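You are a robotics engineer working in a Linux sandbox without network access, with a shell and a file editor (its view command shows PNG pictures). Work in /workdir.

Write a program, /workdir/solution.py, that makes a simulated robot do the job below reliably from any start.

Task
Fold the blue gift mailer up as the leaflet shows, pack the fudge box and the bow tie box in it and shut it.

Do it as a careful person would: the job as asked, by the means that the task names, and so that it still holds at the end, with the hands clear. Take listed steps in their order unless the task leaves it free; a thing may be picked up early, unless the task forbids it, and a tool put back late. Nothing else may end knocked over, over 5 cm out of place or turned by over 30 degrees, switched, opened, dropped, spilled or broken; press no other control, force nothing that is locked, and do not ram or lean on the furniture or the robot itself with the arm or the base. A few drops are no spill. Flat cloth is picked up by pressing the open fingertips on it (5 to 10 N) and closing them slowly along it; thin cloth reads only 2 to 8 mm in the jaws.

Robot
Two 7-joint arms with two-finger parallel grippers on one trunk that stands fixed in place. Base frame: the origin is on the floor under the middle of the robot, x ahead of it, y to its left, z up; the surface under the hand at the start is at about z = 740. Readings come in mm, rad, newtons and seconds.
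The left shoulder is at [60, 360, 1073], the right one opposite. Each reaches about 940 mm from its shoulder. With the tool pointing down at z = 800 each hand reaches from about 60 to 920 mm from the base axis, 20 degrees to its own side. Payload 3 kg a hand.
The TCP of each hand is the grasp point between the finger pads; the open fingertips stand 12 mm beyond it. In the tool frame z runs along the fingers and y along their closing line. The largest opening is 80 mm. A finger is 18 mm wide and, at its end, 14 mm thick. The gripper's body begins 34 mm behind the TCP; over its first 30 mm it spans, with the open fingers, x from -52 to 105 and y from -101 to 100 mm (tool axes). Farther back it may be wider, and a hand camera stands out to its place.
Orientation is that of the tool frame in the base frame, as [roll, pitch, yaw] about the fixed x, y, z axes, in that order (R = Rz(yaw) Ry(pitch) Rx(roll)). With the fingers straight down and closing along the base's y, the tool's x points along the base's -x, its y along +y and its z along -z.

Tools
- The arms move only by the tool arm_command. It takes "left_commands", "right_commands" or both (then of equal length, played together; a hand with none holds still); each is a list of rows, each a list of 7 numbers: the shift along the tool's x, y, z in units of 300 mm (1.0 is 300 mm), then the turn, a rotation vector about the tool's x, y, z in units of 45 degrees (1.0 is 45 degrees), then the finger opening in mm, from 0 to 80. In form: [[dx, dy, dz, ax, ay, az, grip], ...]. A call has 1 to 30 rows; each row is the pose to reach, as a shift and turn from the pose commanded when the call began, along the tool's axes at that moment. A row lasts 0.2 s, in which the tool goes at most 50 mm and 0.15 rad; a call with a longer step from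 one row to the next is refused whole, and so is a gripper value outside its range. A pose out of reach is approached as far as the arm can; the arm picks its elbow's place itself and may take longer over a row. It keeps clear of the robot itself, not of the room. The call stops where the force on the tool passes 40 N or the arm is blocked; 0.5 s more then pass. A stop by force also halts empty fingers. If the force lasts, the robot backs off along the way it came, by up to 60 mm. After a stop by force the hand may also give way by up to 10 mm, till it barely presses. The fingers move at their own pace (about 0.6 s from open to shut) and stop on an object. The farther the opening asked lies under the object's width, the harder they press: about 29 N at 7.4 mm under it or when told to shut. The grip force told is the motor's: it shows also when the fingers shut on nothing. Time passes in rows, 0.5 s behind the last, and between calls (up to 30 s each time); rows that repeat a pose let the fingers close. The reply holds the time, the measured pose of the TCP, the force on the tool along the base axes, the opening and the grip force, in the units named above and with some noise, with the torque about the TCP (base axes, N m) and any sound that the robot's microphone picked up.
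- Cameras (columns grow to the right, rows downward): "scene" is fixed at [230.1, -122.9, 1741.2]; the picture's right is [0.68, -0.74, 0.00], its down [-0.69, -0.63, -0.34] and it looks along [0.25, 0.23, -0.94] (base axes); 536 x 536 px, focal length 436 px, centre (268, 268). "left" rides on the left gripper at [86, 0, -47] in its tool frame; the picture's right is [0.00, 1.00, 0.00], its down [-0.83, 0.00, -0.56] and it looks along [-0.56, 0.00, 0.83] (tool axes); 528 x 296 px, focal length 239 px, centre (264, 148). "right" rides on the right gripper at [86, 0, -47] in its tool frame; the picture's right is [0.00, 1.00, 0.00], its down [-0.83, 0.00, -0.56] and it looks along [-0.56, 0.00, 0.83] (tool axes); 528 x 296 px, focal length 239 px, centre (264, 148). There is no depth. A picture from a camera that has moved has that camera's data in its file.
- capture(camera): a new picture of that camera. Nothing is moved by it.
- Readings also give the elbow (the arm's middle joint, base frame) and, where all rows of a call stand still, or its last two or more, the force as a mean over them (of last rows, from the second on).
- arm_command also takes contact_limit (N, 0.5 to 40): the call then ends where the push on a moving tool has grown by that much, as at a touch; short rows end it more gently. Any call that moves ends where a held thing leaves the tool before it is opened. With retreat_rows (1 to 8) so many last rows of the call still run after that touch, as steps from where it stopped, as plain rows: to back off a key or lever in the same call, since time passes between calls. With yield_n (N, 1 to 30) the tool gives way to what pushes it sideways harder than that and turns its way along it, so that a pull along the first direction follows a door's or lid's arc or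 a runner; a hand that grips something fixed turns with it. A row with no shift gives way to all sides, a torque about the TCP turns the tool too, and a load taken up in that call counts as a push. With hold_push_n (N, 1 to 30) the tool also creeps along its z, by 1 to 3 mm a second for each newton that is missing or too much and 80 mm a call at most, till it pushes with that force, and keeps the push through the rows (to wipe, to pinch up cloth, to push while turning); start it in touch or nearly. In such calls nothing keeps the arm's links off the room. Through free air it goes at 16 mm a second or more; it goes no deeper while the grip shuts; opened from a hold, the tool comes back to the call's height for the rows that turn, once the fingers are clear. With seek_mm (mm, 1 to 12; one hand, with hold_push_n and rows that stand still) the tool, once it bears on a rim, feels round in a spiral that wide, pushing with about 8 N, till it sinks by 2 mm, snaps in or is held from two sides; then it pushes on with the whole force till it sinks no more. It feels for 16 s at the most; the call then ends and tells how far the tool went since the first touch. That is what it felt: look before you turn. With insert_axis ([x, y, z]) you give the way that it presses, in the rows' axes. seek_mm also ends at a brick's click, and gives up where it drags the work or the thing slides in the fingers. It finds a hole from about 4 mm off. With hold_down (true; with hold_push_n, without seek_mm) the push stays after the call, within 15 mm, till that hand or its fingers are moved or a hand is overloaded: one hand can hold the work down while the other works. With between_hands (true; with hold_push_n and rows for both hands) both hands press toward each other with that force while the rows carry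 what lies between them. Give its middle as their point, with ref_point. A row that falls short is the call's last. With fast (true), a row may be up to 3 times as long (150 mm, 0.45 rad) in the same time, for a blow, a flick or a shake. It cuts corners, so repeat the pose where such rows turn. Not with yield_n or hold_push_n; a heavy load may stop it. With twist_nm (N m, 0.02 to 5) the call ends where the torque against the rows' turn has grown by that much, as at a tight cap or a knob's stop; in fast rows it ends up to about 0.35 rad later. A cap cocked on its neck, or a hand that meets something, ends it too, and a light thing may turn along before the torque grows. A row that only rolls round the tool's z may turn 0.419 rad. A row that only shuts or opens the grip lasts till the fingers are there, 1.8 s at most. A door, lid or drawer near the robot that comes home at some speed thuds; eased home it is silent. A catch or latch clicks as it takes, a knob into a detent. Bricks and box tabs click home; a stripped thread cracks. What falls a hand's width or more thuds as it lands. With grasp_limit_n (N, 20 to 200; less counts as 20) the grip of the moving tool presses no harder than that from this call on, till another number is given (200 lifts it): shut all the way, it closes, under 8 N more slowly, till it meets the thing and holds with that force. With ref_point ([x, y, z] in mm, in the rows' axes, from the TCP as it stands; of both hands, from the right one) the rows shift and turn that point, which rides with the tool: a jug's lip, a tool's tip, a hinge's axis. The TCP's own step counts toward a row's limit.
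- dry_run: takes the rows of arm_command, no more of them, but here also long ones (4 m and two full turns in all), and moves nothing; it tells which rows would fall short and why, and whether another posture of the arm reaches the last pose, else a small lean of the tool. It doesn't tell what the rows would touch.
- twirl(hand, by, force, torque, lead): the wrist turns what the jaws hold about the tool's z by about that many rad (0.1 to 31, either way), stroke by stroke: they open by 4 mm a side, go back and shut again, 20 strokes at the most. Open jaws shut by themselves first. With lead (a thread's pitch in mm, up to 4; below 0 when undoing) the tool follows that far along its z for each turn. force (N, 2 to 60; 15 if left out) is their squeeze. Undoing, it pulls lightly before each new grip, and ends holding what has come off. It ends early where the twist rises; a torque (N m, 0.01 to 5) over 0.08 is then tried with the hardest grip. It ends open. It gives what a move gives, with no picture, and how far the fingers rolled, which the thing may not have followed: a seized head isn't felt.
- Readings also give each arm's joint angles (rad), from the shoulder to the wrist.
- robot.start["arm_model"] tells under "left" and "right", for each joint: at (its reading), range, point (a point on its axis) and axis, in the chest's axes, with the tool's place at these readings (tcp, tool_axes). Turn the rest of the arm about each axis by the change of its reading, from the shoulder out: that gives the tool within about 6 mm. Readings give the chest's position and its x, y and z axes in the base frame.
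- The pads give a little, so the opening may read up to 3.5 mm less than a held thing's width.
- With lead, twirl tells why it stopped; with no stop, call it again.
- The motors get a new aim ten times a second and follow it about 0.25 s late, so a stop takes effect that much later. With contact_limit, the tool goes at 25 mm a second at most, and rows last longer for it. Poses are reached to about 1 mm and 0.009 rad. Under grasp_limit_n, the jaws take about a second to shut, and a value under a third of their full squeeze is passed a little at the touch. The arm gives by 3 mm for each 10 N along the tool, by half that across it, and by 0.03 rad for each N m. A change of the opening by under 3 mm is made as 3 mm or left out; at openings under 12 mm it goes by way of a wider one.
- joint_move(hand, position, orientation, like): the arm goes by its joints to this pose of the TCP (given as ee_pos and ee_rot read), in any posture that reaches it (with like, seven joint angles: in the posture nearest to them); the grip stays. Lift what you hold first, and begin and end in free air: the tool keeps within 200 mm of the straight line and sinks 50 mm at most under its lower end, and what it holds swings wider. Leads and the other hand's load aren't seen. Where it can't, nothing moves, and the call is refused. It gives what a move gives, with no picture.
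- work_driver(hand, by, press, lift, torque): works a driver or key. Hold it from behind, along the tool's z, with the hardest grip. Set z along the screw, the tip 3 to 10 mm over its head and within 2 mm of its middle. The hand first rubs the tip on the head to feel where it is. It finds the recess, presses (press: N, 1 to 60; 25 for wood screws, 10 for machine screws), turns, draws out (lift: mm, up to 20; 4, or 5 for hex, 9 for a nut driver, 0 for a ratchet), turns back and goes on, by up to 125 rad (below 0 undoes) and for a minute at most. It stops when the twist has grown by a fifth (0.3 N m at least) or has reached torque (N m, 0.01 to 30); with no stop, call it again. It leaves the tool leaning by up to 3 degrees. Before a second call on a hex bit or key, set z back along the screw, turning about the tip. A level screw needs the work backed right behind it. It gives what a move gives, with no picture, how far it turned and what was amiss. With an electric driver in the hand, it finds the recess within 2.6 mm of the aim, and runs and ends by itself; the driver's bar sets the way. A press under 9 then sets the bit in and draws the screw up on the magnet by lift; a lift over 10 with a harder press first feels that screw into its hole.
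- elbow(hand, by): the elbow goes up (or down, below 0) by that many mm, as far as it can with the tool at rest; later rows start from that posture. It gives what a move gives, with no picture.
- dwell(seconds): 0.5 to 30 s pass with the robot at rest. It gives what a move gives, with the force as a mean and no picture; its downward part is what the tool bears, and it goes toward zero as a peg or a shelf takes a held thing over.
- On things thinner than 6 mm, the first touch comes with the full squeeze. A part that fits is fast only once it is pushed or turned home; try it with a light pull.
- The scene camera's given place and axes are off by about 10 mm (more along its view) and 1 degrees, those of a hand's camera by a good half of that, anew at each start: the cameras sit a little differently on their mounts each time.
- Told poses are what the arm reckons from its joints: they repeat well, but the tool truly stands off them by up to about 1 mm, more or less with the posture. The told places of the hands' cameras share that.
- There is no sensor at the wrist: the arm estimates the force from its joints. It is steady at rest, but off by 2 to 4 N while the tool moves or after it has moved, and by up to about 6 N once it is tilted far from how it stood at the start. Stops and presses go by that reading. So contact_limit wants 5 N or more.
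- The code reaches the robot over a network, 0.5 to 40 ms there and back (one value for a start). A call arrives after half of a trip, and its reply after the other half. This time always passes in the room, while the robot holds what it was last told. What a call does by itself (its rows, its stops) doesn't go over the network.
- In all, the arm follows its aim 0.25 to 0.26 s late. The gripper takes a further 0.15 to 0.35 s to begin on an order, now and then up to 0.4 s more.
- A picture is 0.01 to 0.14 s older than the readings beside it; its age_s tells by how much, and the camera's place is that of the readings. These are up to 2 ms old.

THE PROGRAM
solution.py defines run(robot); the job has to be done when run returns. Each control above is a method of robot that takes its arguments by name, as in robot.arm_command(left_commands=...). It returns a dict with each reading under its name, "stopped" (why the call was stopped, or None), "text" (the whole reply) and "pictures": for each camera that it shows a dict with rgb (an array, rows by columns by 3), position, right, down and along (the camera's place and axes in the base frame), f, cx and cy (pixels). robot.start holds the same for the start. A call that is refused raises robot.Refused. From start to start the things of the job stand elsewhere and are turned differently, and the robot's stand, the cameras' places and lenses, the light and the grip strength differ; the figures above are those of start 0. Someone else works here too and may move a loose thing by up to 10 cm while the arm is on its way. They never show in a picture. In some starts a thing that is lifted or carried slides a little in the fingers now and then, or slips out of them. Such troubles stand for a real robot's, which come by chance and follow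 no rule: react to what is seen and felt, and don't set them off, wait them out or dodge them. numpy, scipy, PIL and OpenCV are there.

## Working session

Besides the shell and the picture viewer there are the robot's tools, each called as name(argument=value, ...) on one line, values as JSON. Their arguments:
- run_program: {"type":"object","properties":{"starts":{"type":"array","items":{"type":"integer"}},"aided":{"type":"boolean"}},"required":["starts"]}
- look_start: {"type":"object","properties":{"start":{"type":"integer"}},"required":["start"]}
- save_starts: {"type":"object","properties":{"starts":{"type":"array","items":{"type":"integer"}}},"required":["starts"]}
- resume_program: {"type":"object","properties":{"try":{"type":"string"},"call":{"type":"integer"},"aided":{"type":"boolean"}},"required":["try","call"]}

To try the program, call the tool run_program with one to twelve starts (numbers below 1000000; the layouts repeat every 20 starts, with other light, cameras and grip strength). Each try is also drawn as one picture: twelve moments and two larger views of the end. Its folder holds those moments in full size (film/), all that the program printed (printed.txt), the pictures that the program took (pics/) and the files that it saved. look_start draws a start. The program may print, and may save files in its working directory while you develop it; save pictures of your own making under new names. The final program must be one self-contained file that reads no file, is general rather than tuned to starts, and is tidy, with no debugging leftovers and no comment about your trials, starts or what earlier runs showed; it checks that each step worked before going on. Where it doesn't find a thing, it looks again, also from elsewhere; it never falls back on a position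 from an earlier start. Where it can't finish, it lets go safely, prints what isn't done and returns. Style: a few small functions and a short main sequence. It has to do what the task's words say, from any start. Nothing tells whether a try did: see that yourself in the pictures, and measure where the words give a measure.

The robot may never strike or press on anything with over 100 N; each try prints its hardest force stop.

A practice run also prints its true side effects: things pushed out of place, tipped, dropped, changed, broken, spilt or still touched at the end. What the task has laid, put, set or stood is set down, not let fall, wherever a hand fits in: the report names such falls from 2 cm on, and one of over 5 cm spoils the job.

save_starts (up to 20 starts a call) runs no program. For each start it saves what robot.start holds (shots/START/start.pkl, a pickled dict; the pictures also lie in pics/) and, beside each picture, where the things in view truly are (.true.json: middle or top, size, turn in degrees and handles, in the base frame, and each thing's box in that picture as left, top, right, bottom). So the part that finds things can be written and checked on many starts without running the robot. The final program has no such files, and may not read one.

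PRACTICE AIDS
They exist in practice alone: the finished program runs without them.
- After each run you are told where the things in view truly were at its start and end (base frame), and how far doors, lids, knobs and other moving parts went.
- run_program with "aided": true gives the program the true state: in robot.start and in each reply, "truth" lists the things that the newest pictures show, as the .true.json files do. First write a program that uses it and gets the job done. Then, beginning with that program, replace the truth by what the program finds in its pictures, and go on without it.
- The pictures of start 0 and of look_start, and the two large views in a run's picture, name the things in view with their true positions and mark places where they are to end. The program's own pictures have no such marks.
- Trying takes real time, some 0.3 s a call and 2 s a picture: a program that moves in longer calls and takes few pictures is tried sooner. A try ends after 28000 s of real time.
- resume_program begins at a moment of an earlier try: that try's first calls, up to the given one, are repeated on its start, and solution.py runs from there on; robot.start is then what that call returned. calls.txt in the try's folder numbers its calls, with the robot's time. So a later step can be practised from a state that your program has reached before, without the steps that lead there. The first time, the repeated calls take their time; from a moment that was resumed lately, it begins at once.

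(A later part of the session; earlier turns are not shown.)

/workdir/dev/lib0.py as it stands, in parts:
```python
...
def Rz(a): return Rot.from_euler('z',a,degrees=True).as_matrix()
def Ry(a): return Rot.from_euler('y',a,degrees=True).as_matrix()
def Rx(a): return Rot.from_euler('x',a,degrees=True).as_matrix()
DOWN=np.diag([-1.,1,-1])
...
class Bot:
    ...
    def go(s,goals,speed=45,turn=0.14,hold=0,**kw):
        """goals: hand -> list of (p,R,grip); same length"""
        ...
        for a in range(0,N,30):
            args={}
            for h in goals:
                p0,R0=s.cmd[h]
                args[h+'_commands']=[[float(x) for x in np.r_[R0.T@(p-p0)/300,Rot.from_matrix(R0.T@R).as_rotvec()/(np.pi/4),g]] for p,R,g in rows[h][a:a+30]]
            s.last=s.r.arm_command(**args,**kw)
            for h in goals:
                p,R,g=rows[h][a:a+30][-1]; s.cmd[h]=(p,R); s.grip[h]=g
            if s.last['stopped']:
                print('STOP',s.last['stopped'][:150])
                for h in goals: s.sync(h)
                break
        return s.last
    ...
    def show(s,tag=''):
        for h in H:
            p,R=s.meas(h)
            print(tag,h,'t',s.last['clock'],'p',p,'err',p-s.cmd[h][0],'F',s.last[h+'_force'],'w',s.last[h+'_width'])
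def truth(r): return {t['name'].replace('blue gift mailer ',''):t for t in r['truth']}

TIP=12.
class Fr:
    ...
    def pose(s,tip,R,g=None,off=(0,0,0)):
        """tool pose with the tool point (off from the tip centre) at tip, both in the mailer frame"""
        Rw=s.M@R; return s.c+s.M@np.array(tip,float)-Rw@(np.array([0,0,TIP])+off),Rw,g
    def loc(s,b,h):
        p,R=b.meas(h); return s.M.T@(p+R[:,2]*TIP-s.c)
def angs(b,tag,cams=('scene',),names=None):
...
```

resume_program(try="004_start12", call=9, aided=true)

```text
start 12: the program ran to its end; ended at 40 s after 19 calls; force stops 1, the hardest at 79 N; side effects: post box is still touched; picture: runs/005_start12/film.png
truly, at the start (base frame, mm): blue gift mailer middle [453.0, 1.0, 741.0], turned -92.0 degrees; fudge box middle [481.0, -343.0, 749.0], turned 102.0 degrees; blue gift mailer inside top [457.0, 1.0, 743.0], turned -92.0 degrees; bow tie box middle [493.0, 328.0, 749.0], turned 135.0 degrees; blue gift mailer left inner wall middle [459.0, 195.0, 741.0], turned to 0.0 degrees (shut 90.0, open 0.0); blue gift mailer left back ear middle [543.0, 114.0, 741.0], turned to 0.0 degrees (shut 90.0, open 0.0); blue gift mailer left wall top middle [458.0, 161.0, 741.0], turned to 0.0 degrees (shut 90.0, open 0.0); blue gift mailer left outer wall middle [457.0, 126.0, 741.0], turned to -0.0 degrees (shut 90.0, open 0.0); blue gift mailer right inner wall middle [448.0, -193.0, 741.0], turned to 0.0 degrees (shut 90.0, open 0.0); blue gift mailer left lid wing middle [631.0, 101.0, 741.0], turned to 0.0 degrees (shut 90.0, open 0.0); blue gift mailer right lid wing middle [625.0, -109.0, 741.0], turned to 0.0 degrees (shut 90.0, open 0.0); blue gift mailer right back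 ear middle [537.0, -116.0, 741.0], turned to 0.0 degrees (shut 90.0, open 0.0); blue gift mailer right wall top middle [449.0, -159.0, 741.0], turned to 0.0 degrees (shut 90.0, open 0.0); blue gift mailer right outer wall middle [450.0, -124.0, 741.0], turned to -0.0 degrees (shut 90.0, open 0.0); blue gift mailer left front ear middle [370.0, 118.0, 741.0], turned to -0.0 degrees (shut 90.0, open 0.0); blue gift mailer back wall middle [541.0, -1.0, 741.0], turned to -0.0 degrees (shut 90.0, open 0.0)
truly, at the end (base frame, mm): blue gift mailer middle [454.0, 1.0, 741.0], turned -92.0 degrees; fudge box middle [481.0, -343.0, 749.0], turned 102.0 degrees; blue gift mailer inside top [458.0, 1.0, 743.0], turned -92.0 degrees; bow tie box middle [493.0, 328.0, 749.0], turned 135.0 degrees; blue gift mailer left back ear middle [544.0, 113.0, 742.0], turned to 0.0 degrees (shut 90.0, open 0.0); blue gift mailer front wall middle [366.0, 4.0, 741.0], turned to -0.0 degrees (shut 90.0, open 0.0); blue gift mailer left outer wall middle [458.0, 126.0, 742.0], turned to 0.0 degrees (shut 90.0, open 0.0); blue gift mailer back wall middle [542.0, -2.0, 741.0], turned to -0.0 degrees (shut 90.0, open 0.0); blue gift mailer left front ear middle [371.0, 119.0, 742.0], turned to 0.0 degrees (shut 90.0, open 0.0); blue gift mailer left wall top middle [459.0, 161.0, 742.0], turned to -0.0 degrees (shut 90.0, open 0.0); blue gift mailer left inner wall middle [460.0, 195.0, 742.0], turned to -0.0 degrees (shut 90.0, open 0.0); blue gift mailer left lid wing middle [632.0, 101.0, 742.0], turned to 0.0 degrees (shut 90.0, open 0.0); blue gift mailer lid middle [628.0, -4.0, 741.0], turned to 0.0 degrees (shut 90.0, open 0.0); blue gift mailer right front ear middle [364.0, -111.0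, 742.0], turned to 0.0 degrees (shut 90.0, open 0.0); blue gift mailer right back ear middle [537.0, -116.0, 742.0], turned to 0.0 degrees (shut 90.0, open 0.0); blue gift mailer right outer wall middle [450.0, -124.0, 741.0], turned to -0.0 degrees (shut 90.0, open 0.0)
truly, parts that move: blue gift mailer left inner wall turns from 90 (shut) to 0 (open) degrees: 0 at the start, 0 to 0 on the way, -0 at the end; blue gift mailer left back ear turns from 90 (shut) to 0 (open) degrees: 0 at the start, 0 to 0 on the way, 0 at the end; blue gift mailer left wall top turns from 90 (shut) to 0 (open) degrees: 0 at the start, 0 to 0 on the way, -0 at the end; blue gift mailer left outer wall turns from 90 (shut) to 0 (open) degrees: -0 at the start, -0 to -0 on the way, 0 at the end; blue gift mailer right inner wall turns from 90 (shut) to 0 (open) degrees: 0 at the start, 0 to 0 on the way, 0 at the end; blue gift mailer left lid wing turns from 90 (shut) to 0 (open) degrees: 0 at the start, 0 to 0 on the way, 0 at the end; blue gift mailer right lid wing turns from 90 (shut) to 0 (open) degrees: 0 at the start, 0 to 0 on the way, 0 at the end; blue gift mailer right back ear turns from 90 (shut) to 0 (open) degrees: 0 at the start, 0 to 0 on the way, 0 at the end
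.7]
right_mean force: [-0.99, 0.97, -0.71]
right_ft_torque: [-0.25, -0.03, -0.05]
right_width: 0.0
right_grasp_force: 28.8
right_joint angles: [0.604, 0.401, 0.173, 2.623, -0.52, 0.138, 1.314]
right_elbow: [215.1, -236.0, 1331.8]
left joints allow a turn about the tool's z of: [1.571, -5.411]
chest position: [-0.1, 0.1, 1072.9]
chest axes: [[1.0, 0.0, 0.0002], [0.0, 1.0, 0.0], [-0.0002, 0.0, 1.0]]
STOP stopped in row 2 (right hand): the force on the tool passed its limit at 79 N (the readings are from after the stop); the commanded pose is now the me
 left t 18.7 p [501.5  69.4 758. ] err [ 0.9 -0.3  0.9] F [1.3, -0.9, 2.7] w 0.0
 right t 18.7 p [316.7 -12.3 752.2] err [0. 0. 0.] F [-0.4, -1.0, -0.2] w 0.6
STOP stopped in row 1 (right hand): the force on the tool changed by as much as was asked; the commanded pose now lies on the row's line, as far along as t
stopped in row 1 (right hand): the force on the tool changed by as much as was asked; the commanded pose now lies on the row's line, as far along as the tool got [-135.8  -17.8    0.2] [-0.7, 1.0, 0.6] [1.1, 0.0, 1.5]
touch ([454.0, 1.0, 741.0], -92.0, 0) 
[-134.8   39.8    0.8] [-0.3, 0.1, -0.7] [1.2, -0.1, 1.4]
[-134.2   40.     6.6] [0.5, 0.4, -1.1] [1.0, -0.1, 1.5]
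a5 ([454.0, 1.0, 741.0], -92.0, 0) 
[-132.8   39.6   15.2] [0.4, 1.1, 0.1] [0.9, -0.1, 1.5]
a12 ([454.0, 1.0, 741.0], -92.0, 0) 
[-129.9   40.    24.1] [0.0, 1.1, -0.1] [0.9, 0.1, 1.3]
a20 ([454.0, 1.0, 741.0], -92.0, 0) 
[-124.2   39.6   34.1] [-0.1, 0.4, -0.3] [1.1, 0.4, 1.5]
a30 ([454.0, 1.0, 741.0], -92.0, 0)
```

```bash
cd /workdir
cat > dev/x4.py <<'E'
def run(robot):
    b=Bot(robot); m=truth(robot.start)['blue gift mailer']; F=Fr(m['centre'],m['yaw']+90)
    RL=Rx(-10)@Ry(12)@Rz(-175)@DOWN
    b.go({'left':[F.pose([42,48,150],RL,0)],'right':[F.pose([-134,30,150],DOWN,0)]})
    b.go({'left':[F.pose([42,48,20],RL,0)],'right':[F.pose([-134,30,15],DOWN,0)]},speed=25); b.show()
    b.go({'left':[F.pose([42,48,2],RL,0)],'right':[F.pose([-134,30,0.8],DOWN,0)]},speed=3); b.show()
    R=62.8
    arc=lambda a,dr:F.pose([-56.6-9-(R-dr)*np.cos(np.radians(a)),30,0.8+(R-dr)*np.sin(np.radians(a))],DOWN,0)
    for dr in (-2,-1,0,1,2):
        r=b.go({'right':[arc(0,dr)]},speed=1,hold=2); print(dr,F.loc(b,'right'),r['right_force'],r['left_force'])
    for a,dr in ((5,2.2),(12,2.5),(20,3),(30,4)):
        r=b.go({'right':[arc(a,dr)]},speed=1.5); print(F.loc(b,'right'),r['right_force'],r['left_force'])
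        angs(b,f'a{a}',('scene','right'))
E
cat dev/lib0.py dev/x4.py > solution.py
```

```text
(no output)
```

run_program(starts=[12], aided=true)

```text
start 12: the program ran to its end; ended at 22 s after 20 calls; force stops 0; side effects: post box is still touched; picture: runs/006_start12/film.png
truly, at the start (base frame, mm): blue gift mailer middle [453.0, 1.0, 741.0], turned -92.0 degrees; fudge box middle [481.0, -343.0, 749.0], turned 102.0 degrees; blue gift mailer inside top [457.0, 1.0, 743.0], turned -92.0 degrees; bow tie box middle [493.0, 328.0, 749.0], turned 135.0 degrees; blue gift mailer left inner wall middle [459.0, 195.0, 741.0], turned to 0.0 degrees (shut 90.0, open 0.0); blue gift mailer left back ear middle [543.0, 114.0, 741.0], turned to 0.0 degrees (shut 90.0, open 0.0); blue gift mailer left wall top middle [458.0, 161.0, 741.0], turned to 0.0 degrees (shut 90.0, open 0.0); blue gift mailer left outer wall middle [457.0, 126.0, 741.0], turned to -0.0 degrees (shut 90.0, open 0.0); blue gift mailer right inner wall middle [448.0, -193.0, 741.0], turned to 0.0 degrees (shut 90.0, open 0.0); blue gift mailer left lid wing middle [631.0, 101.0, 741.0], turned to 0.0 degrees (shut 90.0, open 0.0); blue gift mailer right lid wing middle [625.0, -109.0, 741.0], turned to 0.0 degrees (shut 90.0, open 0.0); blue gift mailer right back ear middle [537.0, -116.0, 741.0], turned to 0.0 degrees (shut 90.0, open 0.0); blue gift mailer right wall top middle [449.0, -159.0, 741.0], turned to 0.0 degrees (shut 90.0, open 0.0); blue gift mailer right outer wall middle [450.0, -124.0, 741.0], turned to -0.0 degrees (shut 90.0, open 0.0); blue gift mailer left front ear middle [370.0, 118.0, 741.0], turned to -0.0 degrees (shut 90.0, open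 0.0); blue gift mailer back wall middle [541.0, -1.0, 741.0], turned to -0.0 degrees (shut 90.0, open 0.0)
truly, at the end (base frame, mm): blue gift mailer middle [456.0, 0.0, 741.0], turned -91.0 degrees; fudge box middle [481.0, -343.0, 749.0], turned 102.0 degrees; blue gift mailer inside top [460.0, 0.0, 743.0], turned -91.0 degrees; bow tie box middle [493.0, 328.0, 749.0], turned 135.0 degrees; blue gift mailer front wall middle [368.0, 2.0, 742.0], turned to 1.2 degrees (shut 90.0, open 0.0); blue gift mailer back wall middle [544.0, -1.0, 741.0], turned to -0.0 degrees (shut 90.0, open 0.0); blue gift mailer left back ear middle [545.0, 114.0, 742.0], turned to 0.0 degrees (shut 90.0, open 0.0); blue gift mailer left outer wall middle [458.0, 125.0, 742.0], turned to 0.1 degrees (shut 90.0, open 0.0); blue gift mailer left front ear middle [372.0, 117.0, 742.0], turned to -0.0 degrees (shut 90.0, open 0.0); blue gift mailer left wall top middle [459.0, 160.0, 742.0], turned to -0.0 degrees (shut 90.0, open 0.0); blue gift mailer lid middle [630.0, -3.0, 742.0], turned to 0.1 degrees (shut 90.0, open 0.0); blue gift mailer left lid wing middle [633.0, 102.0, 742.0], turned to 0.0 degrees (shut 90.0, open 0.0); blue gift mailer left inner wall middle [460.0, 194.0, 742.0], turned to -0.0 degrees (shut 90.0, open 0.0); blue gift mailer right front ear middle [367.0, -113.0, 742.0], turned to -0.0 degrees (shut 90.0, open 0.0); blue gift mailer right back ear middle [540.0, -116.0, 742.0], turned to 0.0 degrees (shut 90.0, open 0.0); blue gift mailer right outer wall middle [453.0, -125.0, 742.0], turned to 0.0 degrees (shut 90.0, open 0.0)
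truly, parts that move: blue gift mailer left inner wall turns from 90 (shut) to 0 (open) degrees: 0 at the start, 0 to 0 on the way, -0 at the end; blue gift mailer left back ear turns from 90 (shut) to 0 (open) degrees: 0 at the start, 0 to 0 on the way, 0 at the end; blue gift mailer left wall top turns from 90 (shut) to 0 (open) degrees: 0 at the start, 0 to 0 on the way, -0 at the end; blue gift mailer left outer wall turns from 90 (shut) to 0 (open) degrees: -0 at the start, -0 to 0.1 on the way, 0.1 at the end; blue gift mailer right inner wall turns from 90 (shut) to 0 (open) degrees: 0 at the start, 0 to 0 on the way, 0 at the end; blue gift mailer left lid wing turns from 90 (shut) to 0 (open) degrees: 0 at the start, 0 to 0 on the way, 0 at the end; blue gift mailer right lid wing turns from 90 (shut) to 0 (open) degrees: 0 at the start, 0 to 0 on the way, 0 at the end; blue gift mailer right back ear turns from 90 (shut) to 0 (open) degrees: 0 at the start, 0 to 0 on the way, 0 at the end
 left t 6.9 p [499.  49. 772.] err [-0.2 -0.5  0.4] F [1.8, 1.3, 0.1] w 0.0
 right t 6.9 p [320.1  35.6 766.6] err [-0.  -0.1 -0.4] F [0.3, -0.2, -0.4] w 0.0
 left t 8.6 p [499.4  49.3 756.8] err [ 0.2 -0.2  3.2] F [-3.9, 2.7, 8.4] w 0.0
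 right t 8.6 p [320.2  35.8 753.1] err [0.1 0.1 0.3] F [0.6, 0.3, 0.1] w 0.0
-2 [-130.4   30.1    0.8] [1.3, 0.4, -0.1] [-3.6, 2.5, 8.0]
-1 [-129.6   30.3    0.9] [1.3, 0.6, 0.1] [-3.6, 2.4, 8.1]
0 [-128.5   30.2    0.9] [0.8, 0.7, 0.0] [-3.1, 2.6, 8.0]
1 [-127.9   30.3    0.9] [-1.9, 0.9, 0.0] [-1.0, 1.6, 7.6]
2 [-127.4   30.     0.8] [-2.0, 0.3, 0.4] [-0.3, 1.8, 7.2]
[-126.7   29.8    6.1] [-3.0, 0.6, 0.2] [0.7, 1.7, 7.1]
a5 ([455.0, 0.0, 743.0], -91.0, 1) bw=1 fw=1
[-124.    30.2   13. ] [0.7, 1.6, 0.5] [1.3, 2.0, 6.8]
a12 ([456.0, 0.0, 742.0], -91.0, 0) fw=1
[-121.6   30.2   21.5] [-0.5, 0.5, 0.8] [1.2, 1.8, 6.8]
a20 ([456.0, 0.0, 741.0], -91.0, 0) fw=1
[-117.3   30.9   29.1] [0.3, 0.0, 0.0] [0.7, 1.4, 6.6]
a30 ([456.0, 0.0, 741.0], -91.0, 0) fw=1
```

```bash
cd /workdir; cat > dev/x4.py <<'E'
def run(robot):
    b=Bot(robot); m=truth(robot.start)['blue gift mailer']; F=Fr(m['centre'],m['yaw']+90)
    RL=Ry(30)@Rz(-179)@DOWN
    hold=lambda z,x=-30:F.pose([x,0,z],RL,60,off=(9,0,0))
    b.go({'left':[F.pose([0,200,150],RL,60)],'right':[F.pose([-134,-100,150],DOWN,0)]})
    b.go({'left':[hold(20)],'right':[F.pose([-134,-25,15],DOWN,0)]},speed=25); b.show()
    b.go({'left':[hold(-2)],'right':[F.pose([-134,-25,0.8],DOWN,0)]},speed=3); b.show()
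    R=62.8
    arc=lambda a,dr:F.pose([-56.6-9-(R-dr)*np.cos(np.radians(a)),-25,0.8+(R-dr)*np.sin(np.radians(a))],DOWN,0)
    for dr in (0,2):
        r=b.go({'right':[arc(0,dr)]},speed=1,hold=2); print(dr,F.loc(b,'right'),r['right_force'],r['left_force'])
    for a,dr in ((5,2.2),(12,2.5),(20,3),(30,4),(40,5)):
        r=b.go({'right':[arc(a,dr)]},speed=1.5); print(F.loc(b,'right'),r['right_force'],r['left_force'])
        angs(b,f'a{a}',('right',))
    b.go({'right':[F.pose([-150,-25,45],DOWN,0)]},speed=5); angs(b,'free',('right',))
    b.r.dwell(seconds=10); angs(b,'10s',('right',))
E
cat dev/lib0.py dev/x4.py > solution.py
```

```text
(no output)
```

run_program(starts=[12], aided=true)

```text
start 12: the program ran to its end; ended at 32 s after 19 calls; force stops 0; side effects: none; picture: runs/007_start12/film.png
truly, at the start (base frame, mm): blue gift mailer middle [453.0, 1.0, 741.0], turned -92.0 degrees; fudge box middle [481.0, -343.0, 749.0], turned 102.0 degrees; blue gift mailer inside top [457.0, 1.0, 743.0], turned -92.0 degrees; bow tie box middle [493.0, 328.0, 749.0], turned 135.0 degrees; blue gift mailer left inner wall middle [459.0, 195.0, 741.0], turned to 0.0 degrees (shut 90.0, open 0.0); blue gift mailer left back ear middle [543.0, 114.0, 741.0], turned to 0.0 degrees (shut 90.0, open 0.0); blue gift mailer left wall top middle [458.0, 161.0, 741.0], turned to 0.0 degrees (shut 90.0, open 0.0); blue gift mailer left outer wall middle [457.0, 126.0, 741.0], turned to -0.0 degrees (shut 90.0, open 0.0); blue gift mailer right inner wall middle [448.0, -193.0, 741.0], turned to 0.0 degrees (shut 90.0, open 0.0); blue gift mailer left lid wing middle [631.0, 101.0, 741.0], turned to 0.0 degrees (shut 90.0, open 0.0); blue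 gift mailer right lid wing middle [625.0, -109.0, 741.0], turned to 0.0 degrees (shut 90.0, open 0.0); blue gift mailer right back ear middle [537.0, -116.0, 741.0], turned to 0.0 degrees (shut 90.0, open 0.0); blue gift mailer right wall top middle [449.0, -159.0, 741.0], turned to 0.0 degrees (shut 90.0, open 0.0); blue gift mailer right outer wall middle [450.0, -124.0, 741.0], turned to -0.0 degrees (shut 90.0, open 0.0); blue gift mailer left front ear middle [370.0, 118.0, 741.0], turned to -0.0 degrees (shut 90.0, open 0.0); blue gift mailer back wall middle [541.0, -1.0, 741.0], turned to -0.0 degrees (shut 90.0, open 0.0)
truly, at the end (base frame, mm): blue gift mailer middle [453.0, 1.0, 741.0], turned -92.0 degrees; fudge box middle [481.0, -343.0, 749.0], turned 102.0 degrees; blue gift mailer inside top [457.0, 1.0, 743.0], turned -92.0 degrees; bow tie box middle [493.0, 328.0, 749.0], turned 135.0 degrees; blue gift mailer right front ear middle [363.0, -111.0, 741.0], turned to -0.0 degrees (shut 90.0, open 0.0); blue gift mailer left inner wall middle [459.0, 195.0, 741.0], turned to 0.0 degrees (shut 90.0, open 0.0); blue gift mailer left wall top middle [458.0, 161.0, 741.0], turned to 0.0 degrees (shut 90.0, open 0.0); blue gift mailer left outer wall middle [457.0, 126.0, 741.0], turned to -0.0 degrees (shut 90.0, open 0.0); blue gift mailer right outer wall middle [450.0, -124.0, 741.0], turned to -0.0 degrees (shut 90.0, open 0.0); blue gift mailer front wall middle [366.0, 4.0, 741.0], turned to 0.0 degrees (shut 90.0, open 0.0); blue gift mailer right wall top middle [449.0, -159.0, 741.0], turned to 0.0 degrees (shut 90.0, open 0.0); blue gift mailer left back ear middle [543.0, 114.0, 741.0], turned to 0.0 degrees (shut 90.0, open 0.0); blue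 gift mailer right inner wall middle [448.0, -193.0, 741.0], turned to 0.0 degrees (shut 90.0, open 0.0); blue gift mailer left front ear middle [370.0, 118.0, 741.0], turned to -0.0 degrees (shut 90.0, open 0.0); blue gift mailer right back ear middle [537.0, -116.0, 741.0], turned to 0.0 degrees (shut 90.0, open 0.0); blue gift mailer left lid wing middle [631.0, 101.0, 741.0], turned to 0.0 degrees (shut 90.0, open 0.0)
truly, parts that move: blue gift mailer left inner wall turns from 90 (shut) to 0 (open) degrees: 0 at the start, 0 to 0 on the way, 0 at the end; blue gift mailer left back ear turns from 90 (shut) to 0 (open) degrees: 0 at the start, 0 to 0 on the way, 0 at the end; blue gift mailer left wall top turns from 90 (shut) to 0 (open) degrees: 0 at the start, 0 to 0 on the way, 0 at the end; blue gift mailer left outer wall turns from 90 (shut) to 0 (open) degrees: -0 at the start, -0 to -0 on the way, -0 at the end; blue gift mailer right inner wall turns from 90 (shut) to 0 (open) degrees: 0 at the start, 0 to 0 on the way, 0 at the end; blue gift mailer left lid wing turns from 90 (shut) to 0 (open) degrees: 0 at the start, 0 to 0 on the way, 0 at the end; blue gift mailer right lid wing turns from 90 (shut) to 0 (open) degrees: 0 at the start, 0 to 0 on the way, 0 at the end; blue gift mailer right back ear turns from 90 (shut) to 0 (open) degrees: 0 at the start, 0 to 0 on the way, 0 at the end
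 left t 9.6 p [474.9 204.7 921.1] err [ 53.7 202.7 146.2] F [-1.1, 1.5, 0.1] w 60.0
 right t 9.6 p [ 341.5 -105.3  901. ] err [ 23.3 -86.  134. ] F [0.5, 0.5, 0.5] w 0.0
 left t 11.5 p [474.2 205.3 905.4] err [ 53.  203.3 152.5] F [-1.8, 2.2, -1.6] w 60.0
 right t 11.5 p [ 340.8 -105.6  888.4] err [ 22.6 -86.3 135.6] F [0.0, 0.7, 0.4] w 0.0
0 [-102.2 -110.   136.8] [-0.6, 0.2, -0.9] [-1.8, 2.3, -1.4]
2 [-100.5 -110.5  136.9] [-0.7, 0.3, -0.4] [-1.7, 2.2, -1.5]
[ -99.7 -110.   141.9] [-0.1, 0.0, 0.2] [-1.7, 2.3, -1.4]
a5 ([453.0, 1.0, 741.0], -92.0, 0) 
[ -98.2 -110.8  149.2] [0.3, 0.5, 0.2] [-2.4, 1.7, -1.4]
a12 ([453.0, 1.0, 741.0], -92.0, 0) 
[ -98.5 -110.3  148.8] [0.2, 0.6, -0.4] [-2.4, 1.7, -1.4]
a20 ([453.0, 1.0, 741.0], -92.0, 0) 
[ -98.5 -110.3  148.8] [0.2, 0.6, -0.3] [-2.3, 1.7, -1.6]
a30 ([453.0, 1.0, 741.0], -92.0, 0) 
[ -98.5 -110.3  148.8] [0.2, 0.6, -0.4] [-2.3, 1.6, -1.4]
a40 ([453.0, 1.0, 741.0], -92.0, 0) 
free ([453.0, 1.0, 741.0], -92.0, 0) 
10s ([453.0, 1.0, 741.0], -92.0, 0)
```

View /workdir/runs/007_start12/film/03_6s.png

```text
The path /workdir/runs/007_start12/film/03_6s.png does not exist. Please provide a valid path.
```

```bash
cd /workdir; ls runs/007_start12/film/; cat runs/007_start12/calls.txt | head -8
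```

```text
00_0s.png
01_0s.png
02_7s.png
03_7s.png
04_14s.png
05_14s.png
06_19s.png
07_19s.png
08_32s.png
09_32s.png
10_32s.png
11_32s.png
1 6.9 s arm_command
2 9.6 s arm_command
3 11.5 s arm_command
4 13.6 s arm_command
5 14.9 s arm_command
6 16.3 s arm_command
7 16.3 s capture
8 17.8 s arm_command
```

View /workdir/runs/007_start12/film/04_14s.png

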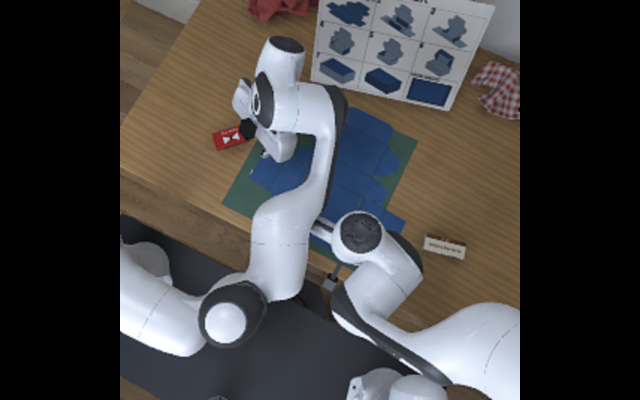

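```bash
cd /workdir; python3 - <<'E'
s=open('dev/x4.py').read()
s=s.replace("    b.go({'left':[F.pose([0,200,150],RL,60)]","    b.go({'left':[F.pose([0,250,250],Rz(-90)@DOWN,60)]})\n    b.go({'left':[F.pose([0,200,150],RL,60)]")
s=s.replace("speed=25); b.show()","speed=25); b.show(); print(b.last['left_joint angles'],b.last['right_joint angles'])")
open('dev/x4.py','w').write(s)
E
cat dev/lib0.py dev/x4.py > solution.py
```

```text
(no output)
```

run_program(starts=[12], aided=true)

```text
start 12: the program ran to its end; ended at 36 s after 20 calls; force stops 0; side effects: post box is still touched; picture: runs/008_start12/film.png
truly, at the start (base frame, mm): blue gift mailer middle [453.0, 1.0, 741.0], turned -92.0 degrees; fudge box middle [481.0, -343.0, 749.0], turned 102.0 degrees; blue gift mailer inside top [457.0, 1.0, 743.0], turned -92.0 degrees; bow tie box middle [493.0, 328.0, 749.0], turned 135.0 degrees; blue gift mailer left inner wall middle [459.0, 195.0, 741.0], turned to 0.0 degrees (shut 90.0, open 0.0); blue gift mailer left back ear middle [543.0, 114.0, 741.0], turned to 0.0 degrees (shut 90.0, open 0.0); blue gift mailer left wall top middle [458.0, 161.0, 741.0], turned to 0.0 degrees (shut 90.0, open 0.0); blue gift mailer left outer wall middle [457.0, 126.0, 741.0], turned to -0.0 degrees (shut 90.0, open 0.0); blue gift mailer right inner wall middle [448.0, -193.0, 741.0], turned to 0.0 degrees (shut 90.0, open 0.0); blue gift mailer left lid wing middle [631.0, 101.0, 741.0], turned to 0.0 degrees (shut 90.0, open 0.0); blue gift mailer right lid wing middle [625.0, -109.0, 741.0], turned to 0.0 degrees (shut 90.0, open 0.0); blue gift mailer right back ear middle [537.0, -116.0, 741.0], turned to 0.0 degrees (shut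 90.0, open 0.0); blue gift mailer right wall top middle [449.0, -159.0, 741.0], turned to 0.0 degrees (shut 90.0, open 0.0); blue gift mailer right outer wall middle [450.0, -124.0, 741.0], turned to -0.0 degrees (shut 90.0, open 0.0); blue gift mailer left front ear middle [370.0, 118.0, 741.0], turned to -0.0 degrees (shut 90.0, open 0.0); blue gift mailer back wall middle [541.0, -1.0, 741.0], turned to -0.0 degrees (shut 90.0, open 0.0)
truly, at the end (base frame, mm): blue gift mailer middle [455.0, 0.0, 741.0], turned -91.0 degrees; fudge box middle [481.0, -343.0, 749.0], turned 102.0 degrees; bow tie box middle [493.0, 328.0, 749.0], turned 135.0 degrees; blue gift mailer front wall middle [367.0, 3.0, 742.0], turned to 1.1 degrees (shut 90.0, open 0.0); blue gift mailer back wall middle [543.0, -2.0, 741.0], turned to -0.0 degrees (shut 90.0, open 0.0); blue gift mailer right front ear middle [365.0, -112.0, 742.0], turned to 0.0 degrees (shut 90.0, open 0.0); blue gift mailer left front ear middle [371.0, 118.0, 742.0], turned to 0.0 degrees (shut 90.0, open 0.0); blue gift mailer right outer wall middle [451.0, -124.0, 742.0], turned to 0.0 degrees (shut 90.0, open 0.0); blue gift mailer left outer wall middle [458.0, 125.0, 742.0], turned to 0.0 degrees (shut 90.0, open 0.0); blue gift mailer right wall top middle [450.0, -159.0, 742.0], turned to -0.0 degrees (shut 90.0, open 0.0); blue gift mailer left wall top middle [459.0, 160.0, 742.0], turned to -0.0 degrees (shut 90.0, open 0.0); blue gift mailer right back ear middle [538.0, -117.0, 742.0], turned to 0.0 degrees (shut 90.0, open 0.0); blue gift mailer left back ear middle [544.0, 113.0, 742.0], turned to 0.0 degrees (shut 90.0, open 0.0); blue gift mailer right inner wall middle [450.0, -194.0, 742.0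], turned to -0.0 degrees (shut 90.0, open 0.0); blue gift mailer left inner wall middle [460.0, 195.0, 742.0], turned to -0.0 degrees (shut 90.0, open 0.0); blue gift mailer lid middle [629.0, -4.0, 741.0], turned to 0.0 degrees (shut 90.0, open 0.0)
truly, parts that move: blue gift mailer left inner wall turns from 90 (shut) to 0 (open) degrees: 0 at the start, 0 to 0 on the way, -0 at the end; blue gift mailer left back ear turns from 90 (shut) to 0 (open) degrees: 0 at the start, 0 to 0 on the way, 0 at the end; blue gift mailer left wall top turns from 90 (shut) to 0 (open) degrees: 0 at the start, 0 to 0 on the way, -0 at the end; blue gift mailer left outer wall turns from 90 (shut) to 0 (open) degrees: -0 at the start, -0 to -0 on the way, 0 at the end; blue gift mailer right inner wall turns from 90 (shut) to 0 (open) degrees: 0 at the start, 0 to 0 on the way, -0 at the end; blue gift mailer left lid wing turns from 90 (shut) to 0 (open) degrees: 0 at the start, 0 to 0 on the way, 0 at the end; blue gift mailer right lid wing turns from 90 (shut) to 0 (open) degrees: 0 at the start, 0 to 0 on the way, 0 at the end; blue gift mailer right back ear turns from 90 (shut) to 0 (open) degrees: 0 at the start, 0 to 0 on the way, 0 at the end
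 left t 8.5 p [420.5   1.6 774.4] err [-0.7 -0.4 -0.5] F [0.1, 0.9, -1.7] w 60.0
 right t 8.5 p [318.7 -19.3 766.5] err [ 0.5  0.  -0.5] F [0.2, -0.1, -0.1] w 0.0
[0.611, 0.611, 0.082, 2.009, 0.319, 0.977, -2.709] [0.597, 0.391, 0.232, 2.574, -0.461, 0.204, 1.297]
 left t 10.7 p [421.2   1.3 757.6] err [-0.  -0.7  4.7] F [-4.0, 4.1, 12.9] w 59.7
 right t 10.7 p [318.  -19.2 752.6] err [-0.2  0.1 -0.2] F [0.1, 0.6, 0.1] w 0.0
0 [-128.5  -24.7    0.5] [0.6, -0.1, -0.6] [-4.0, 3.9, 12.6]
2 [-127.6  -25.2    0.5] [-2.2, 1.1, -0.5] [-2.6, 2.8, 12.1]
[-125.9  -24.6    5.8] [-0.5, 0.2, -0.5] [-1.2, 1.0, 11.8]
a5 ([454.0, 1.0, 741.0], -91.0, 0) fw=1
[-126.   -24.8    8.6] [-0.7, 1.1, -0.6] [-1.1, 1.0, 11.7]
a12 ([454.0, 0.0, 741.0], -91.0, 0) fw=1
[-126.   -24.8    8.6] [-0.8, 1.1, -0.6] [-1.2, 0.9, 11.8]
a20 ([454.0, 0.0, 741.0], -91.0, 0) fw=1
[-125.9  -24.8    8.6] [-0.7, 1.1, -0.5] [-1.0, 1.1, 12.0]
a30 ([454.0, 0.0, 741.0], -91.0, 0) fw=1
[-125.9  -24.8    8.6] [-0.8, 1.1, -0.5] [-1.2, 1.0, 11.8]
a40 ([454.0, 0.0, 741.0], -91.0, 0) fw=1
free ([454.0, 0.0, 741.0], -91.0, 0) fw=1
10s ([455.0, 0.0, 741.0], -91.0, 0) fw=1
```

```bash
cd /workdir; python3 - <<'E'
s=open('dev/lib0.py').read()
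s=s.replace("            if s.last['stopped']:\n","""            note=[l for l in s.last['text'].split('\\n') if l.split(':')[0] not in s.last and not l.startswith('stopped')] + [f'{k}={v}' for k,v in s.last.items() if not any(w in k for w in ('left','right','chest','clock','text','stopped','truth','pictures'))]
            if note: print('NOTE',' | '.join(note)[:300])
            if s.last['stopped']:
""")
open('dev/lib0.py','w').write(s)
E
cat > dev/x5.py <<'E'
def run(robot):
    b=Bot(robot); m=truth(robot.start)['blue gift mailer']; F=Fr(m['centre'],m['yaw']+90)
    RL=Rx(-20)@Rz(-90)@DOWN; RR=Rx(5)@DOWN
    hold=lambda z,y=-55:F.pose([0,y,z],RL,60,off=(9,0,0))
    pad=lambda y,z:F.pose([0,y,z],RR,80,off=(0,-40,0))
    b.go({'left':[F.pose([0,150,150],RL,60)],'right':[pad(-260,150)]})
    b.go({'left':[hold(20)],'right':[pad(-230,15)]},speed=25); b.show(); print(b.last['left_joint angles'],b.last['right_joint angles'])
    b.go({'left':[hold(-4)],'right':[pad(-230,2)]},speed=3,hold=2); b.show()
    for y in (-226,-224,-222,-220,-218):
        r=b.go({'right':[pad(y,2)]},speed=1,hold=2); print(y,F.loc(b,'right'),r['right_force'],F.loc(b,'left'),r['left_force'])
    angs(b,'pushed',('right',))
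    R=218-93.3
    for a in (3,6,10,15,20,30):
        r=b.go({'right':[pad(-93.3-(R-a*.1)*np.cos(np.radians(a)),2+R*np.sin(np.radians(a)))]},speed=4); print(F.loc(b,'right'),r['right_force'],r['left_force'])
        angs(b,f'a{a}',('right',))
    b.go({'right':[pad(-240,70)]},speed=5); angs(b,'free',('right',))
    b.r.dwell(seconds=10); angs(b,'10s',('right',))
E
cat dev/lib0.py dev/x5.py > solution.py
```

```text
(no output)
```

run_program(starts=[12], aided=true)

```text
start 12: the program ran to its end; ended at 36 s after 25 calls; force stops 0; side effects: post box is still touched; picture: runs/009_start12/film.png
truly, at the start (base frame, mm): blue gift mailer middle [453.0, 1.0, 741.0], turned -92.0 degrees; fudge box middle [481.0, -343.0, 749.0], turned 102.0 degrees; blue gift mailer inside top [457.0, 1.0, 743.0], turned -92.0 degrees; bow tie box middle [493.0, 328.0, 749.0], turned 135.0 degrees; blue gift mailer left inner wall middle [459.0, 195.0, 741.0], turned to 0.0 degrees (shut 90.0, open 0.0); blue gift mailer left back ear middle [543.0, 114.0, 741.0], turned to 0.0 degrees (shut 90.0, open 0.0); blue gift mailer left wall top middle [458.0, 161.0, 741.0], turned to 0.0 degrees (shut 90.0, open 0.0); blue gift mailer left outer wall middle [457.0, 126.0, 741.0], turned to -0.0 degrees (shut 90.0, open 0.0); blue gift mailer right inner wall middle [448.0, -193.0, 741.0], turned to 0.0 degrees (shut 90.0, open 0.0); blue gift mailer left lid wing middle [631.0, 101.0, 741.0], turned to 0.0 degrees (shut 90.0, open 0.0); blue gift mailer right lid wing middle [625.0, -109.0, 741.0], turned to 0.0 degrees (shut 90.0, open 0.0); blue gift mailer right back ear middle [537.0, -116.0, 741.0], turned to 0.0 degrees (shut 90.0, open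 0.0); blue gift mailer right wall top middle [449.0, -159.0, 741.0], turned to 0.0 degrees (shut 90.0, open 0.0); blue gift mailer right outer wall middle [450.0, -124.0, 741.0], turned to -0.0 degrees (shut 90.0, open 0.0); blue gift mailer left front ear middle [370.0, 118.0, 741.0], turned to -0.0 degrees (shut 90.0, open 0.0); blue gift mailer back wall middle [541.0, -1.0, 741.0], turned to -0.0 degrees (shut 90.0, open 0.0)
truly, at the end (base frame, mm): blue gift mailer middle [455.0, 2.0, 741.0], turned -92.0 degrees; fudge box middle [481.0, -343.0, 749.0], turned 102.0 degrees; bow tie box middle [493.0, 328.0, 749.0], turned 135.0 degrees; blue gift mailer right outer wall middle [451.0, -123.0, 742.0], turned to 0.0 degrees (shut 90.0, open 0.0); blue gift mailer right inner wall middle [449.0, -192.0, 742.0], turned to -0.0 degrees (shut 90.0, open 0.0); blue gift mailer right wall top middle [450.0, -158.0, 742.0], turned to -0.0 degrees (shut 90.0, open 0.0); blue gift mailer right front ear middle [365.0, -111.0, 742.0], turned to 0.0 degrees (shut 90.0, open 0.0); blue gift mailer right back ear middle [538.0, -116.0, 742.0], turned to 0.0 degrees (shut 90.0, open 0.0); blue gift mailer front wall middle [367.0, 4.0, 742.0], turned to 0.0 degrees (shut 90.0, open 0.0); blue gift mailer back wall middle [543.0, -1.0, 742.0], turned to 0.0 degrees (shut 90.0, open 0.0); blue gift mailer right lid wing middle [626.0, -109.0, 742.0], turned to 0.0 degrees (shut 90.0, open 0.0); blue gift mailer left outer wall middle [459.0, 127.0, 742.0], turned to 0.0 degrees (shut 90.0, open 0.0); blue gift mailer lid middle [629.0, -4.0, 741.0], turned to -0.0 degrees (shut 90.0, open 0.0); blue gift mailer left back ear middle [545.0, 114.0, 742.0], turned to 0.0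 degrees (shut 90.0, open 0.0); blue gift mailer left wall top middle [460.0, 161.0, 742.0], turned to -0.0 degrees (shut 90.0, open 0.0); blue gift mailer left lid wing middle [633.0, 102.0, 742.0], turned to 0.0 degrees (shut 90.0, open 0.0)
truly, parts that move: blue gift mailer left inner wall turns from 90 (shut) to 0 (open) degrees: 0 at the start, 0 to 0 on the way, 0 at the end; blue gift mailer left back ear turns from 90 (shut) to 0 (open) degrees: 0 at the start, 0 to 0 on the way, 0 at the end; blue gift mailer left wall top turns from 90 (shut) to 0 (open) degrees: 0 at the start, 0 to 0 on the way, -0 at the end; blue gift mailer left outer wall turns from 90 (shut) to 0 (open) degrees: -0 at the start, -0 to -0 on the way, 0 at the end; blue gift mailer right inner wall turns from 90 (shut) to 0 (open) degrees: 0 at the start, 0 to 0 on the way, -0 at the end; blue gift mailer left lid wing turns from 90 (shut) to 0 (open) degrees: 0 at the start, 0 to 0 on the way, 0 at the end; blue gift mailer right lid wing turns from 90 (shut) to 0 (open) degrees: 0 at the start, 0 to 0 on the way, 0 at the end; blue gift mailer right back ear turns from 90 (shut) to 0 (open) degrees: 0 at the start, 0 to 0 on the way, 0 at the end
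 left t 6.2 p [450.2 -58.4 773.6] err [-0.7 -0.1 -0.8] F [2.4, 0.3, -0.6] w 60.0
 right t 6.2 p [ 446.9 -189.5  770.1] err [ 0.6  0.6 -0.3] F [0.6, 0.5, -0.8] w 80.0
[0.476, 0.604, 0.351, 2.224, 0.503, 0.126, -1.351] [0.262, 0.358, 0.154, 2.63, 0.195, 0.126, 0.246]
 left t 8.8 p [451.1 -58.4 757. ] err [ 0.2 -0.1  6.6] F [-2.7, 1.8, 16.2] w 60.3
 right t 8.8 p [ 446.5 -189.4  757.7] err [0.2 0.7 0.3] F [0.6, 0.5, 0.0] w 80.0
-226 [   0.1 -187.     5.9] [0.1, -2.7, 0.0] [  0.2 -63.5   5.7] [-2.6, 3.6, 16.1]
-224 [   0.  -186.1    5.8] [0.7, -5.6, 0.2] [  0.4 -63.3   5.8] [-3.3, 5.1, 16.1]
-222 [   0.3 -185.3    5.5] [0.3, -8.3, 0.1] [  0.7 -63.    5.8] [-3.0, 6.1, 15.1]
-220 [   0.2 -184.1    5.8] [0.3, -13.2, 0.7] [  0.8 -62.7   5.9] [-2.0, 9.1, 15.1]
-218 [   0.6 -182.8    5.5] [0.7, -16.2, 0.2] [  1.5 -61.7   5.9] [-4.1, 11.3, 14.1]
pushed ([454.0, 2.0, 741.0], -91.0, 0) 
[  -0.2 -183.1    8. ] [1.9, -13.5, -7.7] [-3.3, 11.1, 14.7]
a3 ([454.0, 3.0, 741.0], -92.0, 0) 
[  -0.7 -183.1   14.1] [2.4, -14.7, -9.2] [-2.5, 11.6, 14.0]
a6 ([455.0, 3.0, 741.0], -92.0, 0) 
[   0.2 -178.4   26. ] [-0.5, -9.2, -2.6] [0.9, 11.2, 13.9]
a10 ([455.0, 3.0, 741.0], -92.0, 0) 
[  -0.3 -175.1   36.6] [-0.6, -8.5, -1.9] [0.7, 10.2, 14.6]
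a15 ([455.0, 3.0, 741.0], -92.0, 0) 
[  -0.3 -170.9   47.1] [0.4, -8.6, -2.4] [-0.8, 10.0, 14.0]
a20 ([455.0, 2.0, 741.0], -92.0, 0) 
[   0.2 -158.6   67.6] [-0.3, 0.1, -0.6] [-0.2, 4.5, 13.2]
a30 ([455.0, 2.0, 741.0], -92.0, 0) 
free ([455.0, 2.0, 741.0], -92.0, 0) 
10s ([455.0, 2.0, 741.0], -92.0, 0)
```

```bash
cd /workdir
sed -i 's/hold=lambda z,y=-55/hold=lambda z,y=-25/' dev/x5.py; cat dev/lib0.py dev/x5.py > solution.py
```

```text
(no output)
```

run_program(starts=[12], aided=true)

```text
start 12: the program ran to its end; ended at 35 s after 25 calls; force stops 0; side effects: post box is still touched; picture: runs/010_start12/film.png
truly, at the start (base frame, mm): blue gift mailer middle [453.0, 1.0, 741.0], turned -92.0 degrees; fudge box middle [481.0, -343.0, 749.0], turned 102.0 degrees; blue gift mailer inside top [457.0, 1.0, 743.0], turned -92.0 degrees; bow tie box middle [493.0, 328.0, 749.0], turned 135.0 degrees; blue gift mailer left inner wall middle [459.0, 195.0, 741.0], turned to 0.0 degrees (shut 90.0, open 0.0); blue gift mailer left back ear middle [543.0, 114.0, 741.0], turned to 0.0 degrees (shut 90.0, open 0.0); blue gift mailer left wall top middle [458.0, 161.0, 741.0], turned to 0.0 degrees (shut 90.0, open 0.0); blue gift mailer left outer wall middle [457.0, 126.0, 741.0], turned to -0.0 degrees (shut 90.0, open 0.0); blue gift mailer right inner wall middle [448.0, -193.0, 741.0], turned to 0.0 degrees (shut 90.0, open 0.0); blue gift mailer left lid wing middle [631.0, 101.0, 741.0], turned to 0.0 degrees (shut 90.0, open 0.0); blue gift mailer right lid wing middle [625.0, -109.0, 741.0], turned to 0.0 degrees (shut 90.0, open 0.0); blue gift mailer right back ear middle [537.0, -116.0, 741.0], turned to 0.0 degrees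 (shut 90.0, open 0.0); blue gift mailer right wall top middle [449.0, -159.0, 741.0], turned to 0.0 degrees (shut 90.0, open 0.0); blue gift mailer right outer wall middle [450.0, -124.0, 741.0], turned to -0.0 degrees (shut 90.0, open 0.0); blue gift mailer left front ear middle [370.0, 118.0, 741.0], turned to -0.0 degrees (shut 90.0, open 0.0); blue gift mailer back wall middle [541.0, -1.0, 741.0], turned to -0.0 degrees (shut 90.0, open 0.0)
truly, at the end (base frame, mm): blue gift mailer middle [454.0, 3.0, 741.0], turned -92.0 degrees; fudge box middle [481.0, -343.0, 749.0], turned 102.0 degrees; bow tie box middle [493.0, 328.0, 749.0], turned 135.0 degrees; blue gift mailer right inner wall middle [448.0, -191.0, 742.0], turned to -0.1 degrees (shut 90.0, open 0.0); blue gift mailer front wall middle [366.0, 5.0, 742.0], turned to 0.0 degrees (shut 90.0, open 0.0); blue gift mailer right wall top middle [449.0, -157.0, 742.0], turned to -0.2 degrees (shut 90.0, open 0.0); blue gift mailer back wall middle [542.0, 0.0, 741.0], turned to -0.0 degrees (shut 90.0, open 0.0); blue gift mailer right outer wall middle [450.0, -122.0, 742.0], turned to 0.4 degrees (shut 90.0, open 0.0); blue gift mailer right front ear middle [364.0, -110.0, 742.0], turned to 0.0 degrees (shut 90.0, open 0.0); blue gift mailer right back ear middle [537.0, -114.0, 742.0], turned to 0.0 degrees (shut 90.0, open 0.0); blue gift mailer left outer wall middle [457.0, 128.0, 742.0], turned to 0.0 degrees (shut 90.0, open 0.0); blue gift mailer left back ear middle [543.0, 115.0, 742.0], turned to 0.0 degrees (shut 90.0, open 0.0); blue gift mailer lid middle [628.0, -2.0, 741.0], turned to -0.0 degrees (shut 90.0, open 0.0); blue gift mailer left wall top middle [458.0, 163.0, 742.0],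 turned to -0.0 degrees (shut 90.0, open 0.0); blue gift mailer right lid wing middle [625.0, -107.0, 742.0], turned to 0.0 degrees (shut 90.0, open 0.0); blue gift mailer left lid wing middle [631.0, 103.0, 742.0], turned to 0.0 degrees (shut 90.0, open 0.0)
truly, parts that move: blue gift mailer left inner wall turns from 90 (shut) to 0 (open) degrees: 0 at the start, 0 to 0 on the way, 0 at the end; blue gift mailer left back ear turns from 90 (shut) to 0 (open) degrees: 0 at the start, 0 to 0 on the way, 0 at the end; blue gift mailer left wall top turns from 90 (shut) to 0 (open) degrees: 0 at the start, 0 to 0 on the way, -0 at the end; blue gift mailer left outer wall turns from 90 (shut) to 0 (open) degrees: -0 at the start, -0 to -0 on the way, 0 at the end; blue gift mailer right inner wall turns from 90 (shut) to 0 (open) degrees: 0 at the start, -0.1 to 6.7 on the way, -0.1 at the end; blue gift mailer left lid wing turns from 90 (shut) to 0 (open) degrees: 0 at the start, 0 to 0 on the way, 0 at the end; blue gift mailer right lid wing turns from 90 (shut) to 0 (open) degrees: 0 at the start, 0 to 0 on the way, 0 at the end; blue gift mailer right back ear turns from 90 (shut) to 0 (open) degrees: 0 at the start, 0 to 0 on the way, 0 at the end
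 left t 5.3 p [451.8 -28.7 774.8] err [-0.2 -0.4  0.4] F [1.2, 1.2, -0.6] w 60.0
 right t 5.3 p [ 446.4 -190.2  770.6] err [ 0.1 -0.1  0.2] F [0.2, 0.1, -0.8] w 80.0
[0.604, 0.55, 0.215, 2.244, 0.859, 0.183, -1.66] [0.26, 0.356, 0.155, 2.634, 0.199, 0.117, 0.244]
 left t 7.8 p [452.3 -27.6 757. ] err [0.3 0.7 6.6] F [-1.2, 3.6, 17.0] w 60.3
 right t 7.8 p [ 446.5 -189.6  757.8] err [0.2 0.5 0.4] F [1.5, 0.4, -1.3] w 80.0
-226 [  -0.  -186.1    5.7] [0.9, 0.5, -0.7] [  0.3 -32.7   5.7] [-1.2, 3.8, 17.0]
-224 [  -0.4 -183.7    6.1] [0.3, 0.3, -1.3] [  0.3 -32.7   5.7] [-1.3, 3.7, 16.9]
-222 [   0.1 -183.8    5.6] [-0.3, -3.0, -0.7] [  0.3 -32.8   5.7] [-1.4, 4.1, 17.4]
-220 [  -0.1 -182.3    5.4] [-0.2, -7.9, -1.2] [  0.4 -32.2   5.6] [-1.5, 5.6, 17.2]
-218 [   0.2 -181.4    5.4] [0.3, -9.5, -0.6] [  0.4 -31.8   5.6] [-2.4, 7.1, 17.0]
pushed ([453.0, 3.0, 741.0], -92.0, 0) 
[   0.1 -181.3   11.5] [-0.9, -10.3, 0.6] [-2.3, 6.9, 17.2]
a3 ([453.0, 3.0, 741.0], -92.0, 0) riw=2 row=1 rwt=2
[   0.1 -180.1   19. ] [0.4, -9.9, 1.2] [-2.5, 7.1, 16.8]
a6 ([453.0, 3.0, 741.0], -92.0, 0) riw=7 rwt=6
[   0.2 -175.    26.5] [0.1, 0.8, 0.1] [-2.2, 7.0, 17.2]
a10 ([453.0, 3.0, 741.0], -92.0, 0) 
[   0.3 -172.5   37.7] [-0.5, 0.6, -0.3] [-2.1, 6.5, 16.8]
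a15 ([453.0, 3.0, 741.0], -92.0, 0) 
[  -0.  -168.4   47.8] [-0.3, 0.3, -1.1] [-1.8, 6.3, 16.3]
a20 ([453.0, 3.0, 741.0], -92.0, 0) 
[  -0.1 -159.1   67.6] [-0.4, -0.3, -0.1] [-1.8, 6.6, 16.5]
a30 ([453.0, 3.0, 741.0], -92.0, 0) 
free ([453.0, 3.0, 741.0], -92.0, 0) 
10s ([454.0, 3.0, 741.0], -92.0, 0)
```

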